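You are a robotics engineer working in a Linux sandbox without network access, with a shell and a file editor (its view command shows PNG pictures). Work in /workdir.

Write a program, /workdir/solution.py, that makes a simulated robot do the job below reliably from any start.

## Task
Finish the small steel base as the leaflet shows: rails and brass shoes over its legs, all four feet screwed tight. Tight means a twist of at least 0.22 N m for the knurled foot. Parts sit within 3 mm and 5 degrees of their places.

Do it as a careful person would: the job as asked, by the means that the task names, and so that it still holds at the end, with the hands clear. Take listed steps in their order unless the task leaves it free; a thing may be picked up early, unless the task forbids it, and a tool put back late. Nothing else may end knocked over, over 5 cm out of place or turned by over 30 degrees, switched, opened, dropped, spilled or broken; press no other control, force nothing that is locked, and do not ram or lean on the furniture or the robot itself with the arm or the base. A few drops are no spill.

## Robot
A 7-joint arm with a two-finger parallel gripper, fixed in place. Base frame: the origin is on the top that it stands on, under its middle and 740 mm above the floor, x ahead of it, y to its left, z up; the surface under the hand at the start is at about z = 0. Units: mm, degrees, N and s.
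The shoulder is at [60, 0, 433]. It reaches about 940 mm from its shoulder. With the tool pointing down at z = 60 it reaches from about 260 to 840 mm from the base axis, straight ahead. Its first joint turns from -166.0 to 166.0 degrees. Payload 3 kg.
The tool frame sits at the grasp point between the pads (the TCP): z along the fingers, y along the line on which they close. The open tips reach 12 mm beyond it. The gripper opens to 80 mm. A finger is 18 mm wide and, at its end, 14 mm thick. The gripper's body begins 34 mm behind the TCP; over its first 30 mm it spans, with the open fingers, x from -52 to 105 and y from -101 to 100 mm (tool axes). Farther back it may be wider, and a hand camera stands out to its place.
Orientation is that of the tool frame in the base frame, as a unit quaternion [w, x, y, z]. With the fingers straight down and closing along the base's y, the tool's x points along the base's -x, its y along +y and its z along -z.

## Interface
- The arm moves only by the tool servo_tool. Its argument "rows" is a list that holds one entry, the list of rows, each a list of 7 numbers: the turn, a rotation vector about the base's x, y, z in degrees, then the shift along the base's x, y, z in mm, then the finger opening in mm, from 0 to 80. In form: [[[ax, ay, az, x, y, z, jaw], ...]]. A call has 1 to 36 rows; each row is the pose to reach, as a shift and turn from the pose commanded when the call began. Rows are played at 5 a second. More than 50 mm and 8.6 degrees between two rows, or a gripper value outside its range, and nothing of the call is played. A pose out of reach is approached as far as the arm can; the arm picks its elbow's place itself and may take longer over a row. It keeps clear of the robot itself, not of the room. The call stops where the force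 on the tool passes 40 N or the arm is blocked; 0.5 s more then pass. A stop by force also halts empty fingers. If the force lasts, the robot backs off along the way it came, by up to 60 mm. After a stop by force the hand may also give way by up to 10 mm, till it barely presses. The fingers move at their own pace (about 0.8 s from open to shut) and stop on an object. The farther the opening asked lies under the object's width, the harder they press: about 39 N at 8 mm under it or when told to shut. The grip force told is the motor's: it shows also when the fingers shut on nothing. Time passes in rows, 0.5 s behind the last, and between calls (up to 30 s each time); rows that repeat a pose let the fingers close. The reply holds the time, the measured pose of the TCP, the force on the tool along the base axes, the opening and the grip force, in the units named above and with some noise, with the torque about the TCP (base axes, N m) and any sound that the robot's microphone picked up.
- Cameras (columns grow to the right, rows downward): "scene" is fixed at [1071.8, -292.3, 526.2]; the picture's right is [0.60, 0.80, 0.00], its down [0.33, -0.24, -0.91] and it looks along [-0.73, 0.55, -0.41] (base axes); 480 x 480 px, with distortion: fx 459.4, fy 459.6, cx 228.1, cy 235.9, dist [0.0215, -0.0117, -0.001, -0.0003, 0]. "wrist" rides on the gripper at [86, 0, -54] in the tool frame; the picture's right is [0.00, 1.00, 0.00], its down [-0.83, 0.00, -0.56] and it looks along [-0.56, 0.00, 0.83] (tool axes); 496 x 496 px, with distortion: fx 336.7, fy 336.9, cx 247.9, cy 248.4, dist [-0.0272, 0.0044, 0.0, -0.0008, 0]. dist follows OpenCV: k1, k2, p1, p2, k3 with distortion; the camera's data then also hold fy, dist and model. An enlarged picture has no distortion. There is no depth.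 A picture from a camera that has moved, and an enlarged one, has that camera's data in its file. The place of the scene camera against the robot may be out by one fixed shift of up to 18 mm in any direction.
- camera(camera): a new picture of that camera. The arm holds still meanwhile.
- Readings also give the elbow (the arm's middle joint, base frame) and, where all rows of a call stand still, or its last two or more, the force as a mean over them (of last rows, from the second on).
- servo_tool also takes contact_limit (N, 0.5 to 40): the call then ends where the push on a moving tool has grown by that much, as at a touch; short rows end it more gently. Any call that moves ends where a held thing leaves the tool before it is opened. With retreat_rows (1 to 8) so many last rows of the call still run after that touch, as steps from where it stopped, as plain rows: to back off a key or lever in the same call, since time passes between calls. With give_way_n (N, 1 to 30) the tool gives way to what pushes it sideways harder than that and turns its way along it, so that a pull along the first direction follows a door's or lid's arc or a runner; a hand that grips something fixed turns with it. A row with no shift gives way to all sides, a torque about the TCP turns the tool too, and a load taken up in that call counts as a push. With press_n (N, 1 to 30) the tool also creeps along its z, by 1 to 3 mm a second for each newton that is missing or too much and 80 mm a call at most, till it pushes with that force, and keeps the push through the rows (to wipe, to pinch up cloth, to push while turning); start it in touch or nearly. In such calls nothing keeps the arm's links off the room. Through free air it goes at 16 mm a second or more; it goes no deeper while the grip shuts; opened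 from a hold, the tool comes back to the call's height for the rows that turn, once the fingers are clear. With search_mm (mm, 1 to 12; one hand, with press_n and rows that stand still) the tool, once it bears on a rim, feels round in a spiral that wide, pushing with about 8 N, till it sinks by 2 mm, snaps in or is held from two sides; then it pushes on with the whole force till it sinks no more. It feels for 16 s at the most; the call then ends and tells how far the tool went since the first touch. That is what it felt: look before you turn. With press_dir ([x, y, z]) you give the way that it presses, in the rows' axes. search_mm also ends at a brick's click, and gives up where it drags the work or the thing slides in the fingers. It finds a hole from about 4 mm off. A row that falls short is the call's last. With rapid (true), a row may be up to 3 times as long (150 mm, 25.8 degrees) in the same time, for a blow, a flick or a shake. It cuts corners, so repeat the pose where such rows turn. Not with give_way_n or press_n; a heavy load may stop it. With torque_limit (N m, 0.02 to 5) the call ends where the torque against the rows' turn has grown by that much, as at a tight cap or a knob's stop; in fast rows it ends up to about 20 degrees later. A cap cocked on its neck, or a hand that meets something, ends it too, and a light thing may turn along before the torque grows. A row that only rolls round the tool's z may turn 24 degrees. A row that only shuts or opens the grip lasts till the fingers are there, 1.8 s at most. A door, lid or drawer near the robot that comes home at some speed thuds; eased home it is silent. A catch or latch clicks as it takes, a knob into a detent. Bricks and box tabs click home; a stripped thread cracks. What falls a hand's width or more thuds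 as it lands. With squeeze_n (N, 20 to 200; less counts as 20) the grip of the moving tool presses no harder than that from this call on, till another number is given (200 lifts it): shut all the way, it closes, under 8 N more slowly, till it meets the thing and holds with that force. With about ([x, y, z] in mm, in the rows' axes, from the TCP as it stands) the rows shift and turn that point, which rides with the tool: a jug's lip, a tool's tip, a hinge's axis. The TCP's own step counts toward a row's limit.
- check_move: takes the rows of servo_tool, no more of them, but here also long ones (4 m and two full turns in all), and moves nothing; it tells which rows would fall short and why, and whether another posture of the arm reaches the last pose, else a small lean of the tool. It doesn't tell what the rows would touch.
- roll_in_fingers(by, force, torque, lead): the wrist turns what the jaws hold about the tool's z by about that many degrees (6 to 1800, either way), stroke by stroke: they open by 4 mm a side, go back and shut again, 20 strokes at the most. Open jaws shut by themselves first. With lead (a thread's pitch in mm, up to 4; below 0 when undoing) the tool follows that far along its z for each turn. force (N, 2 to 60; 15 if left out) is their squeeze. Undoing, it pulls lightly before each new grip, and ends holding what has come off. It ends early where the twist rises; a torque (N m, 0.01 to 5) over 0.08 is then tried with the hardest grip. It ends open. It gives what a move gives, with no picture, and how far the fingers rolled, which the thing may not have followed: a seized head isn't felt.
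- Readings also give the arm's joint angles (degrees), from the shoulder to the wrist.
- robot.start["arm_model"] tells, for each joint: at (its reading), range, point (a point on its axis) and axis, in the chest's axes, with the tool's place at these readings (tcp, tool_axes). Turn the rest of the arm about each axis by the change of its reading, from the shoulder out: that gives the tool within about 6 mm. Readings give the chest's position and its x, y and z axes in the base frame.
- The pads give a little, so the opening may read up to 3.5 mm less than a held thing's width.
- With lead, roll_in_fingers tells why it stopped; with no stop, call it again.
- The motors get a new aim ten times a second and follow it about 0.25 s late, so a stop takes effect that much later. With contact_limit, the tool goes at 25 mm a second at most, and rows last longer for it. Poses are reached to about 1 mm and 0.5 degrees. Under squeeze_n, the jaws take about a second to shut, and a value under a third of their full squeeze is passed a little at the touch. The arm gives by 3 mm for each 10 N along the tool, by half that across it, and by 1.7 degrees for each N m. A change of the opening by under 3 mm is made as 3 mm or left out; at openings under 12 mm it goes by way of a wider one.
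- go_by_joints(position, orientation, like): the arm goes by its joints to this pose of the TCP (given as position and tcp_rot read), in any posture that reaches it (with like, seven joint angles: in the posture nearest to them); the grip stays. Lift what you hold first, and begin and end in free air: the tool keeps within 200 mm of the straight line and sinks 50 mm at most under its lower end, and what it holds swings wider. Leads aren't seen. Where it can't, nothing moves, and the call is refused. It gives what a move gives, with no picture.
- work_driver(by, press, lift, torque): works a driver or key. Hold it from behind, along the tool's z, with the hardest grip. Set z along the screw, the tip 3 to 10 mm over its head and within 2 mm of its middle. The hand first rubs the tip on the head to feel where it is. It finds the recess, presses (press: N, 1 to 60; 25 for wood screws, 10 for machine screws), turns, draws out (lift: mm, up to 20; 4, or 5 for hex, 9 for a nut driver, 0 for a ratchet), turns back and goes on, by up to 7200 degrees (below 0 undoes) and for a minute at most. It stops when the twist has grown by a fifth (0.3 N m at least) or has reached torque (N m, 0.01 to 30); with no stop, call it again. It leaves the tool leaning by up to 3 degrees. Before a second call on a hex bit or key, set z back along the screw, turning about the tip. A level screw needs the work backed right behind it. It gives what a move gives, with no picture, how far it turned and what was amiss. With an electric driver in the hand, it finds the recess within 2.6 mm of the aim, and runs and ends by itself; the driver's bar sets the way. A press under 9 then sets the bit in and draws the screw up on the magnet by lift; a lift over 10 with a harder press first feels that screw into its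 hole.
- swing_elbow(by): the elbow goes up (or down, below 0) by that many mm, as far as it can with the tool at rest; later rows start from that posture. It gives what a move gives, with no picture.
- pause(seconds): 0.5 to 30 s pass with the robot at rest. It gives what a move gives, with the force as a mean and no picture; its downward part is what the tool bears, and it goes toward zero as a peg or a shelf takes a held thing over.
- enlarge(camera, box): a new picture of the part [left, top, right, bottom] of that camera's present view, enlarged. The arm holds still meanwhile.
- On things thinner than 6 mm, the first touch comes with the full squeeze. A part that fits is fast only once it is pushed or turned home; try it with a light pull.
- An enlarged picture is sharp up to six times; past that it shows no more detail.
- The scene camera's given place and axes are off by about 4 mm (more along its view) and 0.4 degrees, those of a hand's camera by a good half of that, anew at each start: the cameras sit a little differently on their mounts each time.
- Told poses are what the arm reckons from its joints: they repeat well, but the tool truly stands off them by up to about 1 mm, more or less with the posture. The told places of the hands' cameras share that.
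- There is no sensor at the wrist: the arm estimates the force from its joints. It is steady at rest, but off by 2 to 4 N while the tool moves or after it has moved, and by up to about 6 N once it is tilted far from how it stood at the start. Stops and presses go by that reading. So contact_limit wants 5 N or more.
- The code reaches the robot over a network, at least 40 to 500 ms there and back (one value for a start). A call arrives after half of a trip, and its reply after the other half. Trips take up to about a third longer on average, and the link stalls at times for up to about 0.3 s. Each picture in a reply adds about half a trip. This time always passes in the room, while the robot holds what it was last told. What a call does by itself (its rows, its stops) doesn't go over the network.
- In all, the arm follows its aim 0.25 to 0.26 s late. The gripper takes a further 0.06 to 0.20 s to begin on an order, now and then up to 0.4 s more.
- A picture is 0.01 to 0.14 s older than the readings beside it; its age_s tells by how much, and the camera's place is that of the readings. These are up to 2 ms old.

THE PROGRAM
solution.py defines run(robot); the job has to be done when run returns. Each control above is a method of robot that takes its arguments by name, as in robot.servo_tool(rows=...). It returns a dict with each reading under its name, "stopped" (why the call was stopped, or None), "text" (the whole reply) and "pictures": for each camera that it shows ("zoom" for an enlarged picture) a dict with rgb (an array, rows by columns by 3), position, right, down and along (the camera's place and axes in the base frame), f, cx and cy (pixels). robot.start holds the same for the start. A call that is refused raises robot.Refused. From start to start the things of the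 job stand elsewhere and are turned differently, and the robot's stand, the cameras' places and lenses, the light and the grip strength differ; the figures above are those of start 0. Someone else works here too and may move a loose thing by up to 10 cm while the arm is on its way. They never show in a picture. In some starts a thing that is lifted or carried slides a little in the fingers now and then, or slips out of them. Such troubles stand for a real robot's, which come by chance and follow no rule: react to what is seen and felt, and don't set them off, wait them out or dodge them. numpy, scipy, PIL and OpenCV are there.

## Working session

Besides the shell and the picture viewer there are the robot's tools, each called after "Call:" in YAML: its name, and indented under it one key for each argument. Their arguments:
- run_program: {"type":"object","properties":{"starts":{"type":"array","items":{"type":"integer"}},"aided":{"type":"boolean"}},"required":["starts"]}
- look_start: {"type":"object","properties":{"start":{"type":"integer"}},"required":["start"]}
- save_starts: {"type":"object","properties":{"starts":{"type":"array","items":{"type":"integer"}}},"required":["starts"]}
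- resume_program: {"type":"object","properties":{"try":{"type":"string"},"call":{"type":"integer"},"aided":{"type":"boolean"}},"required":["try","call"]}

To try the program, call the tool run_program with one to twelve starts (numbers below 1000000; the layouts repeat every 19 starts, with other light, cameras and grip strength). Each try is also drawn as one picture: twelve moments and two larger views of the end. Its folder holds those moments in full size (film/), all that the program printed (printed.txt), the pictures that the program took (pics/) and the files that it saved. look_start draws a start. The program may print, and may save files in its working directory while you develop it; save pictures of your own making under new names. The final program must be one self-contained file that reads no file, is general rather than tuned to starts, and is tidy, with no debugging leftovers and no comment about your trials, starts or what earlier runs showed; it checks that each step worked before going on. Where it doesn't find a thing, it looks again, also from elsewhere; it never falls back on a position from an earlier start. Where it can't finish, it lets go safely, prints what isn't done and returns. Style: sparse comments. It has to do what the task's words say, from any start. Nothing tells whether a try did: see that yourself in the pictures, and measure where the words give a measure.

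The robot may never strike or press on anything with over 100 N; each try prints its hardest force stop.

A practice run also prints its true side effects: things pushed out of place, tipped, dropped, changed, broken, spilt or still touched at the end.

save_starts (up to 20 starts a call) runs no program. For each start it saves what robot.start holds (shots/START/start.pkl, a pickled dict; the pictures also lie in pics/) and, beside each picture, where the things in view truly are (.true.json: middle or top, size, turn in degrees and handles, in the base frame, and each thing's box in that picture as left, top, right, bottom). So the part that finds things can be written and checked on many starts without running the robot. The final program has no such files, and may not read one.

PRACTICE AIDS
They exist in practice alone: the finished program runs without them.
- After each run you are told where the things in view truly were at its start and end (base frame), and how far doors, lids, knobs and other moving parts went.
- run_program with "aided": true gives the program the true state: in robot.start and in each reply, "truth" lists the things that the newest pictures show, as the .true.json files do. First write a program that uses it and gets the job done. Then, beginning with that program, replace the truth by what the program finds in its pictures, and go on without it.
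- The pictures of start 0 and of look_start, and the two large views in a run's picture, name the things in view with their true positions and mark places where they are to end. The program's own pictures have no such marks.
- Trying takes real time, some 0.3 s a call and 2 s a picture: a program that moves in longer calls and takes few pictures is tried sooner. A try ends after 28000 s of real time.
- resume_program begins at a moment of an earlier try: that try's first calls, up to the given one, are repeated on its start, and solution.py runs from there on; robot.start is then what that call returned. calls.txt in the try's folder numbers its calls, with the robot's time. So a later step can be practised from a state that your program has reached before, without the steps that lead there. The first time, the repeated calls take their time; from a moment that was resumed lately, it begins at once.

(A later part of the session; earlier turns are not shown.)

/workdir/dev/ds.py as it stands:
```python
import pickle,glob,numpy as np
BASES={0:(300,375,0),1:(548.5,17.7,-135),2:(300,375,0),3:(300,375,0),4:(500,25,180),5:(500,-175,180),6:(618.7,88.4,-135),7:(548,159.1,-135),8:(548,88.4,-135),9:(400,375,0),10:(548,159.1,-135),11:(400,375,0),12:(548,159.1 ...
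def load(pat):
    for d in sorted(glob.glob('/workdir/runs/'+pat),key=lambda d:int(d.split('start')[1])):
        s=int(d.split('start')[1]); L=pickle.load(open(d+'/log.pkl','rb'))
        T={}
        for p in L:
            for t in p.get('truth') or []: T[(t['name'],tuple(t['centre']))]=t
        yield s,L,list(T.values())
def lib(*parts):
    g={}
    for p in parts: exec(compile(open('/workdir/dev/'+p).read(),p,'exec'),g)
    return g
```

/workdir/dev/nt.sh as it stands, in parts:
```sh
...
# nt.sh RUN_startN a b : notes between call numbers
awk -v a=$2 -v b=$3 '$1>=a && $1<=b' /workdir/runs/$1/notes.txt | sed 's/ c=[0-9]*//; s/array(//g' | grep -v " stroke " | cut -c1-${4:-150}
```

Call:
run_program:
  starts: [76,78,80,81,82,83,85,87,91,92,93,94]
  aided: false

```text
start 76: the program ran to its end; ended at 1353 s after 763 calls; force stops 0; side effects: none; picture: runs/023_start76/film.png
truly, at the start (base frame, mm): long walnut rail middle [90.0, 334.0, 7.0], turned 93.0 degrees; long walnut rail middle [-6.0, 325.0, 7.0], turned 90.0 degrees; short maple rail middle [503.0, 382.0, 7.0], turned 89.0 degrees; short maple rail middle [612.0, 432.0, 7.0], turned 79.0 degrees; brass leg shoe middle [419.0, 87.0, 17.0], turned -156.0 degrees; brass leg shoe middle [246.0, 240.0, 17.0], turned -121.0 degrees; brass leg shoe middle [475.0, 70.0, 17.0], turned -56.0 degrees; brass leg shoe middle [239.0, 140.0, 17.0], turned -160.0 degrees; knurled foot middle [325.0, 226.0, 18.0], turned 120.0 degrees; knurled foot middle [478.0, 147.0, 18.0], turned -86.0 degrees; knurled foot middle [312.0, 100.0, 18.0], turned 7.0 degrees; knurled foot middle [617.0, 210.0, 22.0], turned 0.0 degrees
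truly, at the end (base frame, mm): long walnut rail middle [300.0, 454.0, 87.0], turned 180.0 degrees; long walnut rail middle [300.0, 294.0, 87.0], turned -180.0 degrees; short maple rail middle [425.0, 373.0, 101.0], turned 90.0 degrees; short maple rail middle [176.0, 374.0, 101.0], turned 90.0 degrees; brass leg shoe middle [426.0, 454.0, 125.0], turned -91.0 degrees; brass leg shoe middle [425.0, 294.0, 125.0], turned -90.0 degrees; brass leg shoe middle [176.0, 454.0, 125.0], turned -1.0 degrees; brass leg shoe middle [175.0, 295.0, 125.0], turned 179.0 degrees; knurled foot middle [176.0, 454.0, 146.0], turned 58.0 degrees; knurled foot middle [426.0, 454.0, 146.0], turned -171.0 degrees; knurled foot middle [176.0, 294.0, 146.0], turned -68.0 degrees; knurled foot middle [617.0, 210.0, 22.0], turned 0.0 degrees
the long walnut rail isn't where it was; looking again
no way was found to take the foot; looking again
no way was found to take the foot; looking again
no way was found to take the foot; looking again
no way was found to take the foot; looking again
no way was found to take the foot; looking again
no way was found to take the foot; looking again
no way was found to take the foot; looking again
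no way was found to take the foot; looking again

start 78: the program ran to its end; ended at 1286 s after 656 calls; force stops 0; side effects: none; picture: runs/023_start78/film.png
truly, at the start (base frame, mm): long walnut rail middle [84.0, 333.0, 7.0], turned 94.0 degrees; long walnut rail middle [-30.0, 320.0, 7.0], turned -104.0 degrees; short maple rail middle [502.0, 473.0, 7.0], turned 101.0 degrees; short maple rail middle [608.0, 429.0, 7.0], turned 92.0 degrees; brass leg shoe middle [259.0, 42.0, 17.0], turned -12.0 degrees; brass leg shoe middle [287.0, 150.0, 17.0], turned 100.0 degrees; brass leg shoe middle [308.0, 220.0, 17.0], turned 90.0 degrees; brass leg shoe middle [547.0, 270.0, 17.0], turned 100.0 degrees; knurled foot middle [212.0, 159.0, 18.0], turned 92.0 degrees; knurled foot middle [587.0, 127.0, 18.0], turned 37.0 degrees; knurled foot middle [549.0, 210.0, 22.0], turned 0.0 degrees; knurled foot middle [617.0, 210.0, 22.0], turned 0.0 degrees
truly, at the end (base frame, mm): long walnut rail middle [298.0, 456.0, 87.0], turned 179.0 degrees; long walnut rail middle [296.0, 296.0, 87.0], turned -1.0 degrees; short maple rail middle [422.0, 375.0, 101.0], turned 89.0 degrees; short maple rail middle [172.0, 377.0, 101.0], turned 89.0 degrees; brass leg shoe middle [423.0, 454.0, 125.0], turned 89.0 degrees; brass leg shoe middle [173.0, 457.0, 125.0], turned 178.0 degrees; brass leg shoe middle [171.0, 297.0, 125.0], turned 178.0 degrees; brass leg shoe middle [421.0, 294.0, 125.0], turned -1.0 degrees; knurled foot middle [173.0, 457.0, 146.0], turned 62.0 degrees; knurled foot middle [171.0, 297.0, 146.0], turned -29.0 degrees; knurled foot middle [549.0, 210.0, 22.0], turned 0.0 degrees; knurled foot middle [617.0, 210.0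, 22.0], turned 0.0 degrees
the long walnut rail isn't where it was; looking again
no way was found to take the foot; looking again
no way was found to take the foot; looking again
no way was found to take the foot; looking again
no way was found to take the foot; looking again
no way was found to take the foot; looking again
no way was found to take the foot; looking again
no way was found to take the foot; looking again
no way was found to take the foot; looking again

start 80: the program ran to its end; ended at 1727 s after 878 calls; force stops 0; side effects: none; picture: runs/023_start80/film.png
truly, at the start (base frame, mm): long walnut rail middle [694.0, 106.0, 7.0], turned -92.0 degrees; long walnut rail middle [763.0, 105.0, 7.0], turned -90.0 degrees; short maple rail middle [312.0, -43.0, 7.0], turned -90.0 degrees; short maple rail middle [242.0, -107.0, 7.0], turned -93.0 degrees; brass leg shoe middle [567.0, 165.0, 17.0], turned -125.0 degrees; brass leg shoe middle [450.0, 289.0, 17.0], turned -65.0 degrees; brass leg shoe middle [576.0, 300.0, 17.0], turned 107.0 degrees; brass leg shoe middle [508.0, 173.0, 17.0], turned -153.0 degrees; knurled foot middle [299.0, 295.0, 18.0], turned 95.0 degrees; knurled foot middle [573.0, 244.0, 18.0], turned -83.0 degrees; knurled foot middle [391.0, 312.0, 18.0], turned 7.0 degrees; knurled foot middle [231.0, 264.0, 18.0], turned -137.0 degrees; small steel base middle [500.0, 25.0, 70.0], turned 180.0 degrees
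truly, at the end (base frame, mm): long walnut rail middle [502.0, 107.0, 87.0], turned 0.0 degrees; long walnut rail middle [501.0, -52.0, 87.0], turned 180.0 degrees; short maple rail middle [377.0, 28.0, 101.0], turned 90.0 degrees; short maple rail middle [627.0, 26.0, 101.0], turned -90.0 degrees; brass leg shoe middle [377.0, -52.0, 125.0], turned 179.0 degrees; brass leg shoe middle [627.0, 107.0, 125.0], turned -91.0 degrees; brass leg shoe middle [377.0, 108.0, 125.0], turned -2.0 degrees; brass leg shoe middle [627.0, -53.0, 125.0], turned 179.0 degrees; knurled foot middle [376.0, -52.0, 146.0], turned -72.0 degrees; knurled foot middle [377.0, 108.0, 146.0], turned 81.0 degrees; knurled foot middle [627.0, 107.0, 146.0], turned -164.0 degrees; knurled foot middle [626.0, -53.0, 146.0], turned 7.0 degrees; small steel base middle [502.0, 27.0, 70.0], turned 180.0 degrees
The base is finished.

start 81: the program ran to its end; ended at 1542 s after 841 calls; force stops 0; side effects: none; picture: runs/023_start81/film.png
truly, at the start (base frame, mm): long walnut rail middle [712.0, -109.0, 7.0], turned -85.0 degrees; long walnut rail middle [833.0, 17.0, 7.0], turned 94.0 degrees; short maple rail middle [289.0, -285.0, 7.0], turned 84.0 degrees; short maple rail middle [201.0, -266.0, 7.0], turned -86.0 degrees; brass leg shoe middle [516.0, 56.0, 17.0], turned 116.0 degrees; brass leg shoe middle [583.0, 25.0, 17.0], turned -96.0 degrees; brass leg shoe middle [635.0, 27.0, 17.0], turned 65.0 degrees; brass leg shoe middle [507.0, -32.0, 17.0], turned -33.0 degrees; knurled foot middle [612.0, -38.0, 18.0], turned -85.0 degrees; knurled foot middle [427.0, 119.0, 18.0], turned -69.0 degrees; knurled foot middle [342.0, 121.0, 18.0], turned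 122.0 degrees; knurled foot middle [215.0, 41.0, 18.0], turned -43.0 degrees
truly, at the end (base frame, mm): long walnut rail middle [499.0, -95.0, 87.0], turned -180.0 degrees; long walnut rail middle [500.0, -255.0, 87.0], turned 0.0 degrees; short maple rail middle [624.0, -176.0, 101.0], turned 90.0 degrees; short maple rail middle [375.0, -176.0, 101.0], turned -90.0 degrees; brass leg shoe middle [374.0, -95.0, 125.0], turned 90.0 degrees; brass leg shoe middle [625.0, -95.0, 125.0], turned -2.0 degrees; brass leg shoe middle [625.0, -255.0, 125.0], turned -91.0 degrees; brass leg shoe middle [374.0, -256.0, 125.0], turned -1.0 degrees; knurled foot middle [374.0, -96.0, 146.0], turned 127.0 degrees; knurled foot middle [625.0, -255.0, 146.0], turned 139.0 degrees; knurled foot middle [624.0, -95.0, 146.0], turned -38.0 degrees; knurled foot middle [375.0, -256.0, 146.0], turned -54.0 degrees; small steel base middle [500.0, -175.0, 70.0], turned -180.0 degrees
the arm was stopped: stopped in row 9: the held thing left the tool; looking again
The base is finished.

start 82: the program ran to its end; ended at 1105 s after 566 calls; force stops 0; side effects: none; picture: runs/023_start82/film.png
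truly, at the start (base frame, mm): long walnut rail middle [721.0, 275.0, 7.0], turned -45.0 degrees; long walnut rail middle [800.0, 362.0, 7.0], turned 135.0 degrees; short maple rail middle [487.0, -80.0, 7.0], turned -45.0 degrees; short maple rail middle [389.0, -139.0, 7.0], turned -42.0 degrees; brass leg shoe middle [465.0, 362.0, 17.0], turned 33.0 degrees; brass leg shoe middle [592.0, 317.0, 17.0], turned -73.0 degrees; brass leg shoe middle [448.0, 259.0, 17.0], turned 146.0 degrees; brass leg shoe middle [241.0, 171.0, 17.0], turned -71.0 degrees; knurled foot middle [557.0, 221.0, 18.0], turned 152.0 degrees; knurled foot middle [464.0, 183.0, 18.0], turned -8.0 degrees; knurled foot middle [303.0, 96.0, 18.0], turned -52.0 degrees
truly, at the end (base frame, mm): long walnut rail middle [561.0, 145.0, 87.0], turned -135.0 degrees; long walnut rail middle [633.0, 68.0, 32.0], turned 46.0 degrees; short maple rail middle [487.0, -80.0, 7.0], turned -45.0 degrees; short maple rail middle [389.0, -139.0, 7.0], turned -42.0 degrees; brass leg shoe middle [465.0, 362.0, 17.0], turned 33.0 degrees; brass leg shoe middle [592.0, 317.0, 17.0], turned -73.0 degrees; brass leg shoe middle [448.0, 259.0, 17.0], turned 146.0 degrees; brass leg shoe middle [241.0, 171.0, 17.0], turned -71.0 degrees; knurled foot middle [358.0, 220.0, 18.0], turned 152.0 degrees; knurled foot middle [464.0, 183.0, 18.0], turned -8.0 degrees; knurled foot middle [221.0, 2.0, 18.0], turned 155.0 degrees; knurled foot middle [303.0, 96.0, 18.0], turned -52.0 degrees
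the arm was stopped: stopped in row 7: the held thing left the tool; looking again
no loose long walnut rail was found; looking again
the long walnut rail isn't where it was; looking again
the long walnut rail isn't where it was; looking again
no loose long walnut rail was found; looking again
the long walnut rail isn't where it was; looking again
the long walnut rail isn't where it was; looking again
no loose long walnut rail was found; looking again
no loose long walnut rail was found; looking again

start 83: the program ran to its end; ended at 1681 s after 887 calls; force stops 0; side effects: none; picture: runs/023_start83/film.png
truly, at the start (base frame, mm): long walnut rail middle [676.0, 324.0, 7.0], turned -51.0 degrees; long walnut rail middle [722.0, 499.0, 7.0], turned 133.0 degrees; short maple rail middle [468.0, -58.0, 7.0], turned -41.0 degrees; short maple rail middle [319.0, -65.0, 7.0], turned -57.0 degrees; brass leg shoe middle [490.0, 298.0, 17.0], turned 124.0 degrees; brass leg shoe middle [443.0, 250.0, 17.0], turned 155.0 degrees; brass leg shoe middle [407.0, 296.0, 17.0], turned -86.0 degrees; brass leg shoe middle [277.0, 212.0, 17.0], turned -136.0 degrees; knurled foot middle [439.0, 369.0, 18.0], turned 30.0 degrees; knurled foot middle [231.0, 119.0, 18.0], turned 110.0 degrees; knurled foot middle [334.0, 370.0, 18.0], turned -18.0 degrees; knurled foot middle [351.0, 76.0, 18.0], turned -132.0 degrees; small steel base middle [548.0, 159.0, 70.0], turned -135.0 degrees
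truly, at the end (base frame, mm): long walnut rail middle [491.0, 217.0, 87.0], turned -135.0 degrees; long walnut rail middle [604.0, 104.0, 87.0], turned 45.0 degrees; short maple rail middle [636.0, 247.0, 101.0], turned 135.0 degrees; short maple rail middle [459.0, 71.0, 101.0], turned -45.0 degrees; brass leg shoe middle [402.0, 128.0, 125.0], turned 134.0 degrees; brass leg shoe middle [579.0, 305.0, 125.0], turned 134.0 degrees; brass leg shoe middle [515.0, 15.0, 125.0], turned -136.0 degrees; brass leg shoe middle [692.0, 192.0, 125.0], turned 133.0 degrees; knurled foot middle [402.0, 128.0, 146.0], turned -107.0 degrees; knurled foot middle [515.0, 15.0, 146.0], turned -36.0 degrees; knurled foot middle [579.0, 305.0, 146.0], turned -155.0 degrees; knurled foot middle [692.0, 192.0, 146.0], turned 76.0 degrees; leaflet middle [928.0, 190.0, 133.0], turned -136.0 degrees; small steel base middle [547.0, 160.0, 70.0], turned -135.0 degrees
the foot can't be fitted as it lies in the fingers; looking again
The base is finished.

start 85: the program ran to its end; ended at 1333 s after 775 calls; force stops 0; side effects: none; picture: runs/023_start85/film.png
truly, at the start (base frame, mm): long walnut rail middle [195.0, 350.0, 7.0], turned 89.0 degrees; long walnut rail middle [79.0, 331.0, 7.0], turned 97.0 degrees; short maple rail middle [622.0, 445.0, 7.0], turned 90.0 degrees; short maple rail middle [730.0, 374.0, 7.0], turned 103.0 degrees; brass leg shoe middle [318.0, 112.0, 17.0], turned -18.0 degrees; brass leg shoe middle [392.0, 226.0, 17.0], turned -126.0 degrees; brass leg shoe middle [481.0, 69.0, 17.0], turned 6.0 degrees; brass leg shoe middle [315.0, 217.0, 17.0], turned 79.0 degrees; knurled foot middle [692.0, 89.0, 18.0], turned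 -157.0 degrees; knurled foot middle [582.0, 133.0, 18.0], turned 96.0 degrees; knurled foot middle [415.0, 163.0, 18.0], turned 90.0 degrees; knurled foot middle [717.0, 210.0, 22.0], turned 0.0 degrees; small steel base middle [400.0, 375.0, 70.0], turned 0.0 degrees
truly, at the end (base frame, mm): long walnut rail middle [398.0, 456.0, 87.0], turned 0.0 degrees; long walnut rail middle [398.0, 295.0, 87.0], turned 0.0 degrees; short maple rail middle [523.0, 376.0, 101.0], turned 90.0 degrees; short maple rail middle [273.0, 376.0, 101.0], turned -90.0 degrees; brass leg shoe middle [273.0, 295.0, 125.0], turned -1.0 degrees; brass leg shoe middle [523.0, 455.0, 125.0], turned -91.0 degrees; brass leg shoe middle [273.0, 455.0, 125.0], turned 89.0 degrees; brass leg shoe middle [523.0, 296.0, 125.0], turned -180.0 degrees; knurled foot middle [273.0, 455.0, 146.0], turned 149.0 degrees; knurled foot middle [273.0, 295.0, 146.0], turned 41.0 degrees; knurled foot middle [523.0, 455.0, 146.0], turned 8.0 degrees; knurled foot middle [717.0, 210.0, 22.0], turned 0.0 degrees
no way was found to take the foot; looking again
no way was found to take the foot; looking again
no way was found to take the foot; looking again
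no way was found to take the foot; looking again
no way was found to take the foot; looking again
no way was found to take the foot; looking again
no way was found to take the foot; looking again
no way was found to take the foot; looking again
no way was found to take the foot; looking again

start 87: the program ran to its end; ended at 1184 s after 590 calls; force stops 0; side effects: none; picture: runs/023_start87/film.png
truly, at the start (base frame, mm): long walnut rail middle [182.0, 271.0, 7.0], turned 86.0 degrees; long walnut rail middle [40.0, 341.0, 7.0], turned -70.0 degrees; short maple rail middle [602.0, 377.0, 7.0], turned -96.0 degrees; short maple rail middle [721.0, 413.0, 7.0], turned 77.0 degrees; brass leg shoe middle [433.0, 234.0, 17.0], turned 6.0 degrees; brass leg shoe middle [367.0, 209.0, 17.0], turned -159.0 degrees; brass leg shoe middle [682.0, 100.0, 17.0], turned 160.0 degrees; brass leg shoe middle [487.0, 93.0, 17.0], turned 20.0 degrees; knurled foot middle [447.0, 167.0, 18.0], turned 72.0 degrees; knurled foot middle [581.0, 210.0, 22.0], turned 0.0 degrees; knurled foot middle [552.0, 79.0, 18.0], turned -5.0 degrees; knurled foot middle [717.0, 210.0, 22.0], turned 0.0 degrees; small steel base middle [400.0, 375.0, 70.0], turned 0.0 degrees
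truly, at the end (base frame, mm): long walnut rail middle [397.0, 454.0, 87.0], turned 0.0 degrees; long walnut rail middle [397.0, 294.0, 87.0], turned 180.0 degrees; short maple rail middle [272.0, 374.0, 101.0], turned -90.0 degrees; short maple rail middle [522.0, 374.0, 101.0], turned 90.0 degrees; brass leg shoe middle [522.0, 453.0, 125.0], turned 90.0 degrees; brass leg shoe middle [521.0, 294.0, 125.0], turned 180.0 degrees; brass leg shoe middle [272.0, 294.0, 125.0], turned 178.0 degrees; brass leg shoe middle [272.0, 454.0, 125.0], turned 89.0 degrees; knurled foot middle [272.0, 294.0, 146.0], turned -18.0 degrees; knurled foot middle [581.0, 210.0, 22.0], turned 0.0 degrees; knurled foot middle [272.0, 454.0, 146.0], turned -67.0 degrees; knurled foot middle [717.0, 210.0, 22.0], turned 0.0 degrees
no way was found to take the foot; looking again
no way was found to take the foot; looking again
no way was found to take the foot; looking again
no way was found to take the foot; looking again
no way was found to take the foot; looking again
no way was found to take the foot; looking again
no way was found to take the foot; looking again
no way was found to take the foot; looking again
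no way was found to take the foot; looking again

start 91: the program ran to its end; ended at 1717 s after 822 calls; force stops 0; side effects: none; picture: runs/023_start91/film.png
truly, at the start (base frame, mm): long walnut rail middle [212.0, 350.0, 7.0], turned 91.0 degrees; long walnut rail middle [32.0, 290.0, 7.0], turned -42.0 degrees; short maple rail middle [615.0, 379.0, 7.0], turned 93.0 degrees; short maple rail middle [715.0, 369.0, 7.0], turned 102.0 degrees; brass leg shoe middle [453.0, 200.0, 17.0], turned 9.0 degrees; brass leg shoe middle [322.0, 208.0, 17.0], turned 74.0 degrees; brass leg shoe middle [346.0, 96.0, 17.0], turned -173.0 degrees; brass leg shoe middle [268.0, 97.0, 17.0], turned -74.0 degrees; knurled foot middle [513.0, 210.0, 22.0], turned 0.0 degrees; knurled foot middle [392.0, 207.0, 18.0], turned -59.0 degrees; knurled foot middle [632.0, 38.0, 18.0], turned -115.0 degrees; knurled foot middle [496.0, 41.0, 18.0], turned -53.0 degrees; leaflet middle [121.0, 624.0, 133.0], turned 1.0 degrees; small steel base middle [400.0, 375.0, 70.0], turned 0.0 degrees
truly, at the end (base frame, mm): long walnut rail middle [402.0, 452.0, 87.0], turned 0.0 degrees; long walnut rail middle [401.0, 292.0, 87.0], turned 180.0 degrees; short maple rail middle [277.0, 373.0, 101.0], turned 90.0 degrees; short maple rail middle [527.0, 371.0, 101.0], turned 90.0 degrees; brass leg shoe middle [526.0, 292.0, 125.0], turned -1.0 degrees; brass leg shoe middle [277.0, 293.0, 125.0], turned 88.0 degrees; brass leg shoe middle [277.0, 453.0, 125.0], turned -91.0 degrees; brass leg shoe middle [527.0, 451.0, 125.0], turned -1.0 degrees; knurled foot middle [527.0, 292.0, 146.0], turned -135.0 degrees; knurled foot middle [277.0, 293.0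, 146.0], turned 151.0 degrees; knurled foot middle [277.0, 453.0, 146.0], turned 177.0 degrees; knurled foot middle [527.0, 452.0, 146.0], turned -121.0 degrees; small steel base middle [402.0, 372.0, 70.0], turned 0.0 degrees
the fingers met something on the way to the long walnut rail; looking again
The base is finished.

start 92: the program ran to its end; ended at 2032 s after 1020 calls; force stops 0; side effects: none; picture: runs/023_start92/film.png
truly, at the start (base frame, mm): long walnut rail middle [477.0, -531.0, 7.0], turned -137.0 degrees; long walnut rail middle [638.0, -582.0, 7.0], turned 11.0 degrees; short maple rail middle [75.0, -352.0, 7.0], turned -139.0 degrees; short maple rail middle [28.0, -238.0, 7.0], turned -151.0 degrees; brass leg shoe middle [460.0, -343.0, 17.0], turned -92.0 degrees; brass leg shoe middle [530.0, -330.0, 17.0], turned 142.0 degrees; brass leg shoe middle [449.0, -227.0, 17.0], turned -130.0 degrees; brass leg shoe middle [411.0, -294.0, 17.0], turned -25.0 degrees; knurled foot middle [242.0, 7.0, 18.0], turned -100.0 degrees; knurled foot middle [310.0, -110.0, 18.0], turned 143.0 degrees; knurled foot middle [352.0, -95.0, 18.0], turned 133.0 degrees; knurled foot middle [330.0, -10.0, 18.0], turned -146.0 degrees; small steel base middle [301.0, -406.0, 70.0], turned 135.0 degrees
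truly, at the end (base frame, mm): long walnut rail middle [239.0, -460.0, 87.0], turned 135.0 degrees; long walnut rail middle [351.0, -346.0, 87.0], turned -45.0 degrees; short maple rail middle [385.0, -491.0, 101.0], turned -135.0 degrees; short maple rail middle [207.0, -316.0, 101.0], turned -135.0 degrees; brass leg shoe middle [328.0, -548.0, 125.0], turned -136.0 degrees; brass leg shoe middle [263.0, -259.0, 125.0], turned -137.0 degrees; brass leg shoe middle [150.0, -372.0, 125.0], turned -136.0 degrees; brass leg shoe middle [441.0, -435.0, 125.0], turned -136.0 degrees; knurled foot middle [441.0, -435.0, 146.0], turned -73.0 degrees; knurled foot middle [263.0, -259.0, 146.0], turned 55.0 degrees; knurled foot middle [328.0, -548.0, 146.0], turned -23.0 degrees; knurled foot middle [150.0, -372.0, 146.0], turned 58.0 degrees; small steel base middle [296.0, -403.0, 70.0], turned 135.0 degrees
the arm was stopped: stopped in row 5: the held thing left the tool; looking again
the arm was stopped: stopped in row 27: the held thing left the tool; looking again
the brass shoe didn't go onto its leg; looking again
The base is finished.

start 93: the program ran to its end; ended at 1391 s after 823 calls; force stops 0; side effects: none; picture: runs/023_start93/film.png
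truly, at the start (base frame, mm): long walnut rail middle [746.0, 251.0, 7.0], turned -46.0 degrees; long walnut rail middle [819.0, 345.0, 7.0], turned -42.0 degrees; short maple rail middle [472.0, -55.0, 7.0], turned -48.0 degrees; short maple rail middle [344.0, -104.0, 7.0], turned -14.0 degrees; brass leg shoe middle [551.0, 277.0, 17.0], turned 28.0 degrees; brass leg shoe middle [363.0, 217.0, 17.0], turned 127.0 degrees; brass leg shoe middle [338.0, 174.0, 17.0], turned -134.0 degrees; brass leg shoe middle [512.0, 186.0, 17.0], turned -87.0 degrees; knurled foot middle [265.0, 192.0, 18.0], turned -64.0 degrees; knurled foot middle [419.0, 256.0, 18.0], turned 131.0 degrees; knurled foot middle [327.0, 103.0, 18.0], turned -129.0 degrees; knurled foot middle [220.0, 84.0, 18.0], turned -155.0 degrees
truly, at the end (base frame, mm): long walnut rail middle [563.0, 144.0, 87.0], turned -135.0 degrees; long walnut rail middle [677.0, 31.0, 87.0], turned 45.0 degrees; short maple rail middle [708.0, 177.0, 101.0], turned -45.0 degrees; short maple rail middle [532.0, 0.0, 101.0], turned -45.0 degrees; brass leg shoe middle [589.0, -58.0, 125.0], turned 134.0 degrees; brass leg shoe middle [765.0, 120.0, 125.0], turned 134.0 degrees; brass leg shoe middle [651.0, 233.0, 125.0], turned -136.0 degrees; brass leg shoe middle [475.0, 56.0, 125.0], turned -136.0 degrees; knurled foot middle [651.0, 233.0, 146.0], turned 167.0 degrees; knurled foot middle [765.0, 120.0, 146.0], turned -7.0 degrees; knurled foot middle [475.0, 55.0, 146.0], turned 27.0 degrees; knurled foot middle [589.0, -57.0, 146.0], turned 62.0 degrees; small steel base middle [620.0, 88.0, 70.0], turned -135.0 degrees
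the arm was stopped: stopped in row 5: the held thing left the tool; looking again
The base is finished.

start 94: the program ran to its end; ended at 1860 s after 829 calls; force stops 0; side effects: none; picture: runs/023_start94/film.png
truly, at the start (base frame, mm): long walnut rail middle [691.0, 328.0, 7.0], turned -43.0 degrees; long walnut rail middle [718.0, 479.0, 7.0], turned -55.0 degrees; short maple rail middle [407.0, 21.0, 7.0], turned -37.0 degrees; short maple rail middle [391.0, -99.0, 7.0], turned -57.0 degrees; brass leg shoe middle [507.0, 333.0, 17.0], turned 172.0 degrees; brass leg shoe middle [177.0, 188.0, 17.0], turned 59.0 degrees; brass leg shoe middle [306.0, 356.0, 17.0], turned -110.0 degrees; brass leg shoe middle [421.0, 264.0, 17.0], turned 6.0 degrees; knurled foot middle [454.0, 463.0, 18.0], turned -97.0 degrees; knurled foot middle [296.0, 271.0, 18.0], turned 68.0 degrees; knurled foot middle [372.0, 327.0, 18.0], turned 154.0 degrees; knurled foot middle [175.0, 90.0, 18.0], turned -179.0 degrees
truly, at the end (base frame, mm): long walnut rail middle [493.0, 216.0, 87.0], turned -135.0 degrees; long walnut rail middle [607.0, 103.0, 87.0], turned 45.0 degrees; short maple rail middle [638.0, 249.0, 101.0], turned 135.0 degrees; short maple rail middle [463.0, 71.0, 101.0], turned -45.0 degrees; brass leg shoe middle [581.0, 305.0, 125.0], turned 134.0 degrees; brass leg shoe middle [694.0, 193.0, 125.0], turned -46.0 degrees; brass leg shoe middle [405.0, 127.0, 125.0], turned -136.0 degrees; brass leg shoe middle [519.0, 15.0, 125.0], turned -46.0 degrees; knurled foot middle [581.0, 305.0, 146.0], turned 134.0 degrees; knurled foot middle [695.0, 193.0, 146.0], turned -66.0 degrees; knurled foot middle [405.0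, 127.0, 146.0], turned 22.0 degrees; knurled foot middle [519.0, 15.0, 146.0], turned 94.0 degrees; small steel base middle [550.0, 160.0, 70.0], turned -135.0 degrees
The base is finished.
```

```bash
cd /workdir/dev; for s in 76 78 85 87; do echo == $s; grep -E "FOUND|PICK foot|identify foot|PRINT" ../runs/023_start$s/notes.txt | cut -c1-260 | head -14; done
```

```text
== 76
54 t=65 c=12 identify foot [0.96 0.24 0.31 0.44 0.75 0.67 0.63 0.57] [311. 100.  27.] 2
55 t=65 c=13 identify foot [0.99 0.27 0.24 0.22 0.86 0.78 0.82 0.52] [478. 147.  27.] 2
56 t=65 c=13 identify foot [0.99 0.21 0.17 0.17 0.81 0.82 0.81 0.54] [325. 226.  27.] 1
57 t=65 c=14 identify foot [0.61 0.18 0.34 0.04 0.65 0.69 0.71 0.01] [622. 209.  18.] 52
57 t=65 c=14 FOUND [('long ', 89, 335, 6, 0), ('long ', -6, 325, 7, 0), ('short', 612, 433, 6, 0), ('short', 503, 382, 6, 0), ('brass', 246, 239, 17, 0), ('brass', 239, 140, 17, 0), ('brass', 418, 87, 17, 0), ('brass', 475, 70, 17, 0), ('foot', 311, 100, 27, 2
76 t=119 c=23 PICK foot [325. 226.  27.] 1 grip [ 0.  0. -5.] tilt 0 jaw 50 lifts 2
145 t=310 c=52 identify foot [0.99 0.48 0.49 0.43 0.91 0.91 0.9  0.53] [575. 100.  27.] 0
160 t=341 c=53 PRINT the long walnut rail isn't where it was; looking again
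344 t=710 c=70 PICK foot [575. 100.  27.] 0 grip [-0. -0. -5.] tilt 0 jaw 50 lifts 2
473 t=910 c=74 PICK foot [478. 147.  27.] 2 grip [ 0. -0. -5.] tilt 0 jaw 50 lifts 2
592 t=1089 c=77 PICK foot [311. 100.  27.] 2 grip [ 0. -0. -5.] tilt 7 jaw 50 lifts 2
712 t=1276 c=81 PRINT no way was found to take the foot; looking again
721 t=1292 c=84 PRINT no way was found to take the foot; looking again
728 t=1302 c=88 PRINT no way was found to take the foot; looking again
== 78
51 t=63 c=11 identify foot [0.99 0.34 0.31 0.4  0.75 0.7  0.78 0.52] [212. 160.  27.] 2
52 t=63 c=12 identify foot [ 0.63  0.3   0.3  -0.    0.7   0.71  0.72 -0.13] [623. 208.  18.] 51
53 t=63 c=12 identify foot [ 0.69  0.03  0.1   0.02  0.66  0.66  0.7  -0.35] [554. 209.  18.] 57
54 t=63 c=12 identify foot [0.99 0.45 0.54 0.42 0.91 0.91 0.91 0.54] [586. 126.  27.] 1
54 t=63 c=12 FOUND [('long ', 84, 334, 6, 0), ('long ', -30, 321, 7, 0), ('short', 503, 473, 7, 0), ('short', 609, 429, 7, 0), ('brass', 287, 151, 17, 0), ('brass', 308, 220, 17, 0), ('brass', 258, 43, 18, 0), ('brass', 548, 270, 17, 0), ('foot', 212, 160, 27,
136 t=287 c=46 PRINT the long walnut rail isn't where it was; looking again
355 t=758 c=81 PICK foot [586. 126.  27.] 1 grip [ 0. -0. -5.] tilt 0 jaw 50 lifts 2
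483 t=975 c=85 PICK foot [212. 160.  27.] 2 grip [-0. -0. -5.] tilt 24 jaw 50 lifts 2
605 t=1177 c=94 PRINT no way was found to take the foot; looking again
614 t=1197 c=101 PRINT no way was found to take the foot; looking again
621 t=1212 c=109 PRINT no way was found to take the foot; looking again
628 t=1226 c=117 PRINT no way was found to take the foot; looking again
635 t=1241 c=125 PRINT no way was found to take the foot; looking again
642 t=1256 c=133 PRINT no way was found to take the foot; looking again
== 85
51 t=63 c=11 identify foot [0.99 0.15 0.12 0.1  0.81 0.8  0.79 0.51] [414. 164.  27.] 3
52 t=63 c=12 identify foot [0.99 0.31 0.31 0.23 0.91 0.68 0.91 0.48] [580. 133.  27.] 1
53 t=63 c=12 identify foot [0.99 0.48 0.48 0.45 0.91 0.91 0.91 0.48] [691.  89.  27.] 1
54 t=63 c=12 identify foot [ 0.6   0.18  0.24 -0.06  0.71  0.69  0.72 -0.28] [722. 210.  18.] 52
54 t=63 c=13 FOUND [('long ', 194, 351, 7, 0), ('long ', 78, 333, 6, 0), ('short', 621, 446, 7, 0), ('short', 730, 374, 7, 0), ('brass', 314, 218, 17, 0), ('brass', 317, 112, 17, 0), ('brass', 479, 70, 17, 0), ('brass', 390, 227, 17, 0), ('foot', 414, 164, 27,
73 t=113 c=19 identify foot [0.99 0.47 0.49 0.47 0.91 0.91 0.91 0.47] [691.  89.  27.] 0
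93 t=156 c=25 identify foot [0.99 0.51 0.47 0.46 0.91 0.91 0.91 0.48] [691.  89.  27.] 0
141 t=269 c=38 identify foot [0.99 0.48 0.47 0.35 0.91 0.91 0.91 0.48] [691.  89.  27.] 1
219 t=440 c=50 identify foot [0.99 0.46 0.48 0.43 0.91 0.91 0.91 0.48] [691.  89.  27.] 0
342 t=677 c=60 PICK foot [691.  89.  27.] 0 grip [-0. -0. -5.] tilt 0 jaw 50 lifts 2
473 t=879 c=62 PICK foot [580. 133.  27.] 1 grip [ 0. -0. -5.] tilt 0 jaw 50 lifts 2
595 t=1062 c=65 PICK foot [414. 164.  27.] 3 grip [ 0. -0. -5.] tilt 0 jaw 50 lifts 2
717 t=1245 c=69 PRINT no way was found to take the foot; looking again
726 t=1261 c=72 PRINT no way was found to take the foot; looking again
== 87
57 t=77 c=13 identify foot [0.99 0.19 0.38 0.22 0.79 0.79 0.79 0.51] [447. 166.  27.] 2
58 t=77 c=14 identify foot [0.99 0.31 0.3  0.33 0.74 0.91 0.8  0.49] [553.  78.  27.] 1
59 t=77 c=14 identify foot [ 0.6   0.24  0.26 -0.06  0.7   0.7   0.72 -0.17] [723. 209.  18.] 52
60 t=77 c=15 identify foot [ 0.56 -0.15 -0.08  0.07  0.48  0.59  0.64 -0.32] [585. 208.  17.] 47
60 t=77 c=15 FOUND [('long ', 182, 269, 6, 0), ('long ', 40, 339, 6, 0), ('short', 721, 413, 6, 0), ('short', 602, 376, 5, 0), ('brass', 433, 233, 17, 0), ('brass', 488, 92, 17, 0), ('brass', 367, 208, 17, 0), ('brass', 683, 100, 17, 0), ('foot', 447, 166, 27,
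299 t=655 c=48 PICK foot [553.  78.  27.] 1 grip [ 0. -0. -5.] tilt 0 jaw 50 lifts 2
418 t=858 c=50 PICK foot [446. 166.  27.] 1 grip [-0.  0. -5.] tilt 0 jaw 50 lifts 2
532 t=1050 c=59 PRINT no way was found to take the foot; looking again
541 t=1072 c=67 PRINT no way was found to take the foot; looking again
548 t=1088 c=74 PRINT no way was found to take the foot; looking again
555 t=1104 c=81 PRINT no way was found to take the foot; looking again
562 t=1119 c=89 PRINT no way was found to take the foot; looking again
569 t=1135 c=97 PRINT no way was found to take the foot; looking again
576 t=1151 c=104 PRINT no way was found to take the foot; looking again
```

```bash
cd /workdir/dev; timeout 550 python3 off.py 2 9
```

```text
2 br/t0 MOVE0 [308 220]>[383  95] lo/t10L lo/t0L MOVE0 [ 84 333]>[  9 358] [16s] lo/t10 sh/t10 sh/t10 MOVE0 [502 473]>[527 498] sh/t20 seat12 br/t0 br/t7 br/t15 br/t0j9 fo/t0 fo/t0 fo/t0 fo/t24
9 br/t0 MOVE0 [392 226]>[392  76] br/t0 MOVE0 [315 217]>[565  42] lo/t40L lo/t10 MOVE0 [195 350]>[170 350] lo/t30 sh/t10 sh/t10 MOVE0 [622 445]>[622 420] sh/t0 br/t0 br/t0 br/t0 br/t0 fo/t0 fo/t0 fo/t0 fo/t0
```

```bash
cd /workdir/dev; grep -n "" ../runs/023_start82/notes.txt | sed -n '/PICK long/,$p' | cut -d: -f2- | cut -c1-190 | sed 's/ c=[0-9]*//' | grep -v " spot " | head -90
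```

```text
84 t=160 PICK long walnut rail [722. 274.   7.] 0 grip [-57.   0.   1.] tilt 10 jaw 58 lifts 2
89 t=168 locate long walnut rail 0.79 [-1.3  2.  -0.2]
91 t=177 shut 43.5
93 t=179 grip 0.85 [-0.43 -1.09  0.15] 1.3
98 t=195 SLOT 0 180 [array([-0.5,  0. ,  0.8])]
100 t=198 grip 0.9 [ 0.05 -0.25 -0.35] 0.6
101 t=200 over [ 0.06  0.16 65.51] -0.03
102 t=204 sink 40.1 [ 0.1  -0.22]
103 t=208 sink 0.6 [-0.5 -0.1]
106 t=213 height long walnut rail 0 0.99 0.97 [-0.12 -0.59 -2.48]
106 t=213 PICK long walnut rail [803. 360.   7.] 0 grip [146.   2.   5.] tilt 18 jaw 27 lifts 2
111 t=225 locate long walnut rail 0.7 [-2.6  1.   0.5]
113 t=234 shut 14.3
121 t=252 identify foot [0.99 0.45 0.45 0.36 0.91 0.91 0.91 0.49] [221.   3.  27.] 1
131 t=274 SLOT 1 180 [array([-0.1, -0.1, -0.9]), array([ 0.2, -0.2, -0.9])]
131 t=274 PICK long walnut rail [655. 400.   7.] 0 grip [-57.   0.   1.] tilt 10 jaw 58 lifts 2
136 t=281 locate long walnut rail 0.86 [ 1.7  0.2 -0.2]
138 t=290 shut 43.5
140 t=293 grip 0.92 [-1.44 -1.02  0.01] 1.3
143 t=303 STOPPED stopped in row 7: the held thing left the tool; the commanded pose is now the measured one
143 t=303 SOUND [('heard', 'thud')]
143 t=303 PRINT the arm was stopped: stopped in row 7: the held thing left the tool; looking again
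151 t=317 fit_rails 0.99 [619.06  87.32 140.  ] -135.3
154 t=321 identify brass shoe [0.85 0.42 0.42 0.4  0.45] [450. 258.  17.] 0
155 t=321 identify foot [0.99 0.46 0.46 0.34 0.91 0.91 0.83 0.49] [221.   2.  27.] 1
159 t=334 height long walnut rail 1 0.52
164 t=342 identify foot [0.99 0.48 0.45 0.37 0.91 0.91 0.91 0.5 ] [221.   3.  27.] 0
167 t=349 identify foot [0.96 0.43 0.33 0.42 0.89 0.86 0.88 0.48] [303.  97.  27.] 1
172 t=358 identify long walnut rail [0.1] [ -44. -300.    7.] 0
173 t=358 identify long walnut rail [-0.09] [ 508. -102.    7.] 0
174 t=358 identify long walnut rail [0.04] [ 798. -195.    7.] 0
175 t=358 identify long walnut rail [0.05] [ 422. -166.    7.] 0
176 t=358 identify foot [0.98 0.32 0.24 0.16 0.67 0.62 0.69 0.5 ] [222.   2.  27.] 3
181 t=370 identify foot [0.92 0.42 0.43 0.33 0.84 0.84 0.82 0.49] [220.   3.  27.] 0
186 t=380 identify long walnut rail [0.28] [ 523. -111.   17.] 1
187 t=380 identify foot [0.99 0.45 0.44 0.36 0.91 0.91 0.91 0.51] [304.  97.  26.] 1
188 t=380 identify foot [0.88 0.46 0.35 0.37 0.79 0.8  0.77 0.49] [222.   3.  27.] 1
193 t=392 identify foot [0.89 0.44 0.43 0.43 0.83 0.81 0.81 0.47] [464. 183.  27.] 4
194 t=392 identify foot [0.97 0.45 0.5  0.41 0.91 0.88 0.87 0.49] [358. 220.  26.] 2
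195 t=392 identify foot [0.92 0.37 0.36 0.37 0.83 0.82 0.84 0.47] [303.  97.  26.] 1
200 t=403 identify long walnut rail [0.] [ 522. -111.    7.] 0
200 t=403 PRINT no loose long walnut rail was found; looking again
207 t=414 fit_rails 0.98 [619.1   87.73 140.  ] -135.3
210 t=418 identify foot [0.99 0.44 0.49 0.39 0.91 0.91 0.91 0.49] [222.   3.  27.] 0
211 t=418 identify foot [0.99 0.38 0.26 0.35 0.66 0.66 0.63 0.51] [359. 220.  27.] 4
212 t=418 identify foot [0.99 0.29 0.25 0.39 0.91 0.91 0.91 0.48] [304.  97.  27.] 4
216 t=432 height long walnut rail 1 0.5
223 t=447 identify foot [0.99 0.32 0.33 0.33 0.91 0.91 0.91 0.49] [464. 183.  27.] 4
228 t=457 identify long walnut rail [0.09] [ -45. -301.    7.] 0
229 t=457 identify long walnut rail [0.34] [ 520. -113.    5.] 2
230 t=457 identify long walnut rail [0.1] [ 423. -170.   10.] 1
231 t=457 identify long walnut rail [0.6] [ 356. -109.    9.] 1
232 t=457 identify foot [0.99 0.28 0.17 0.18 0.91 0.91 0.91 0.49] [466. 181.  27.] 5
242 t=482 SLOT 1 0 [array([0.8, 0.3, 0.5]), array([-0.1,  0.7,  0.5])]
242 t=482 PICK long walnut rail [ 356. -109.    9.] 1 grip [75.  0.  1.] tilt 10 jaw 58 lifts 2
247 t=492 locate short maple rail 0.0 [0. 0. 0.]
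247 t=492 locate long walnut rail 0.19 [-0.6 -0.3 -0.4]
247 t=492 PRINT the long walnut rail isn't where it was; looking again
254 t=505 fit_rails 0.99 [619.04  87.49 140.  ] -135.3
257 t=509 identify brass shoe [0.83 0.42 0.42 0.41 0.45] [450. 257.  17.] 0
258 t=509 identify foot [0.99 0.46 0.48 0.4  0.91 0.91 0.91 0.48] [221.   2.  27.] 0
262 t=523 height long walnut rail 1 0.51
269 t=539 identify foot [0.96 0.42 0.35 0.41 0.88 0.88 0.88 0.49] [303.  97.  27.] 1
270 t=539 identify foot [0.99 0.3  0.35 0.31 0.91 0.91 0.91 0.49] [464. 183.  27.] 4
271 t=539 identify foot [0.9  0.36 0.39 0.39 0.81 0.81 0.8  0.49] [221.   4.  27.] 1
276 t=551 identify long walnut rail [0.09] [ -45. -300.    7.] 0
277 t=551 identify long walnut rail [-0.16] [ 518. -112.    7.] 0
278 t=551 identify long walnut rail [0.01] [ 797. -196.    7.] 0
279 t=551 identify long walnut rail [0.59] [ 356. -108.   10.] 1
289 t=576 SLOT 1 0 [array([0.8, 0.5, 0.3]), array([0.1, 1.1, 0.3])]
289 t=576 PICK long walnut rail [ 356. -108.   10.] 1 grip [75.  0.  1.] tilt 10 jaw 58 lifts 2
294 t=585 locate short maple rail 0.0 [0. 0. 0.]
294 t=585 locate long walnut rail 0.03 [-1.6 -0.3 -0.7]
294 t=585 PRINT the long walnut rail isn't where it was; looking again
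301 t=599 fit_rails 0.99 [618.71  87.31 140.  ] -135.3
304 t=603 identify foot [0.99 0.43 0.46 0.38 0.91 0.91 0.91 0.48] [221.   3.  27.] 1
308 t=616 height long walnut rail 1 0.51
313 t=625 identify foot [0.99 0.49 0.45 0.45 0.91 0.91 0.91 0.49] [221.   3.  27.] 1
316 t=633 identify foot [0.99 0.5  0.45 0.47 0.91 0.91 0.91 0.51] [359. 220.  26.] 2
317 t=633 identify foot [0.94 0.41 0.34 0.35 0.86 0.86 0.86 0.49] [304.  97.  27.] 1
318 t=633 identify foot [0.87 0.44 0.43 0.52 0.78 0.77 0.79 0.46] [221.   3.  27.] 1
323 t=645 identify long walnut rail [0.09] [ -44. -300.    7.] 0
324 t=645 identify long walnut rail [-0.03] [ 517. -112.    7.] 0
325 t=645 identify long walnut rail [0.03] [ 798. -196.    7.] 0
326 t=645 identify long walnut rail [0.16] [ 424. -170.   13.] 5
327 t=645 identify foot [0.99 0.38 0.35 0.17 0.91 0.91 0.91 0.49] [360. 218.  27.] 4
332 t=658 identify foot [0.99 0.14 0.29 0.14 0.78 0.76 0.79 0.52] [358. 219.  27.] 4
337 t=668 identify long walnut rail [0.01] [ 522. -109.    7.] 0
338 t=668 identify brass shoe [0.85 0.27 0.26 0.2  0.63] [243. 172.  17.] 0
339 t=668 identify foot [0.99 0.39 0.5  0.39 0.91 0.91 0.91 0.49] [304.  97.  26.] 1
```

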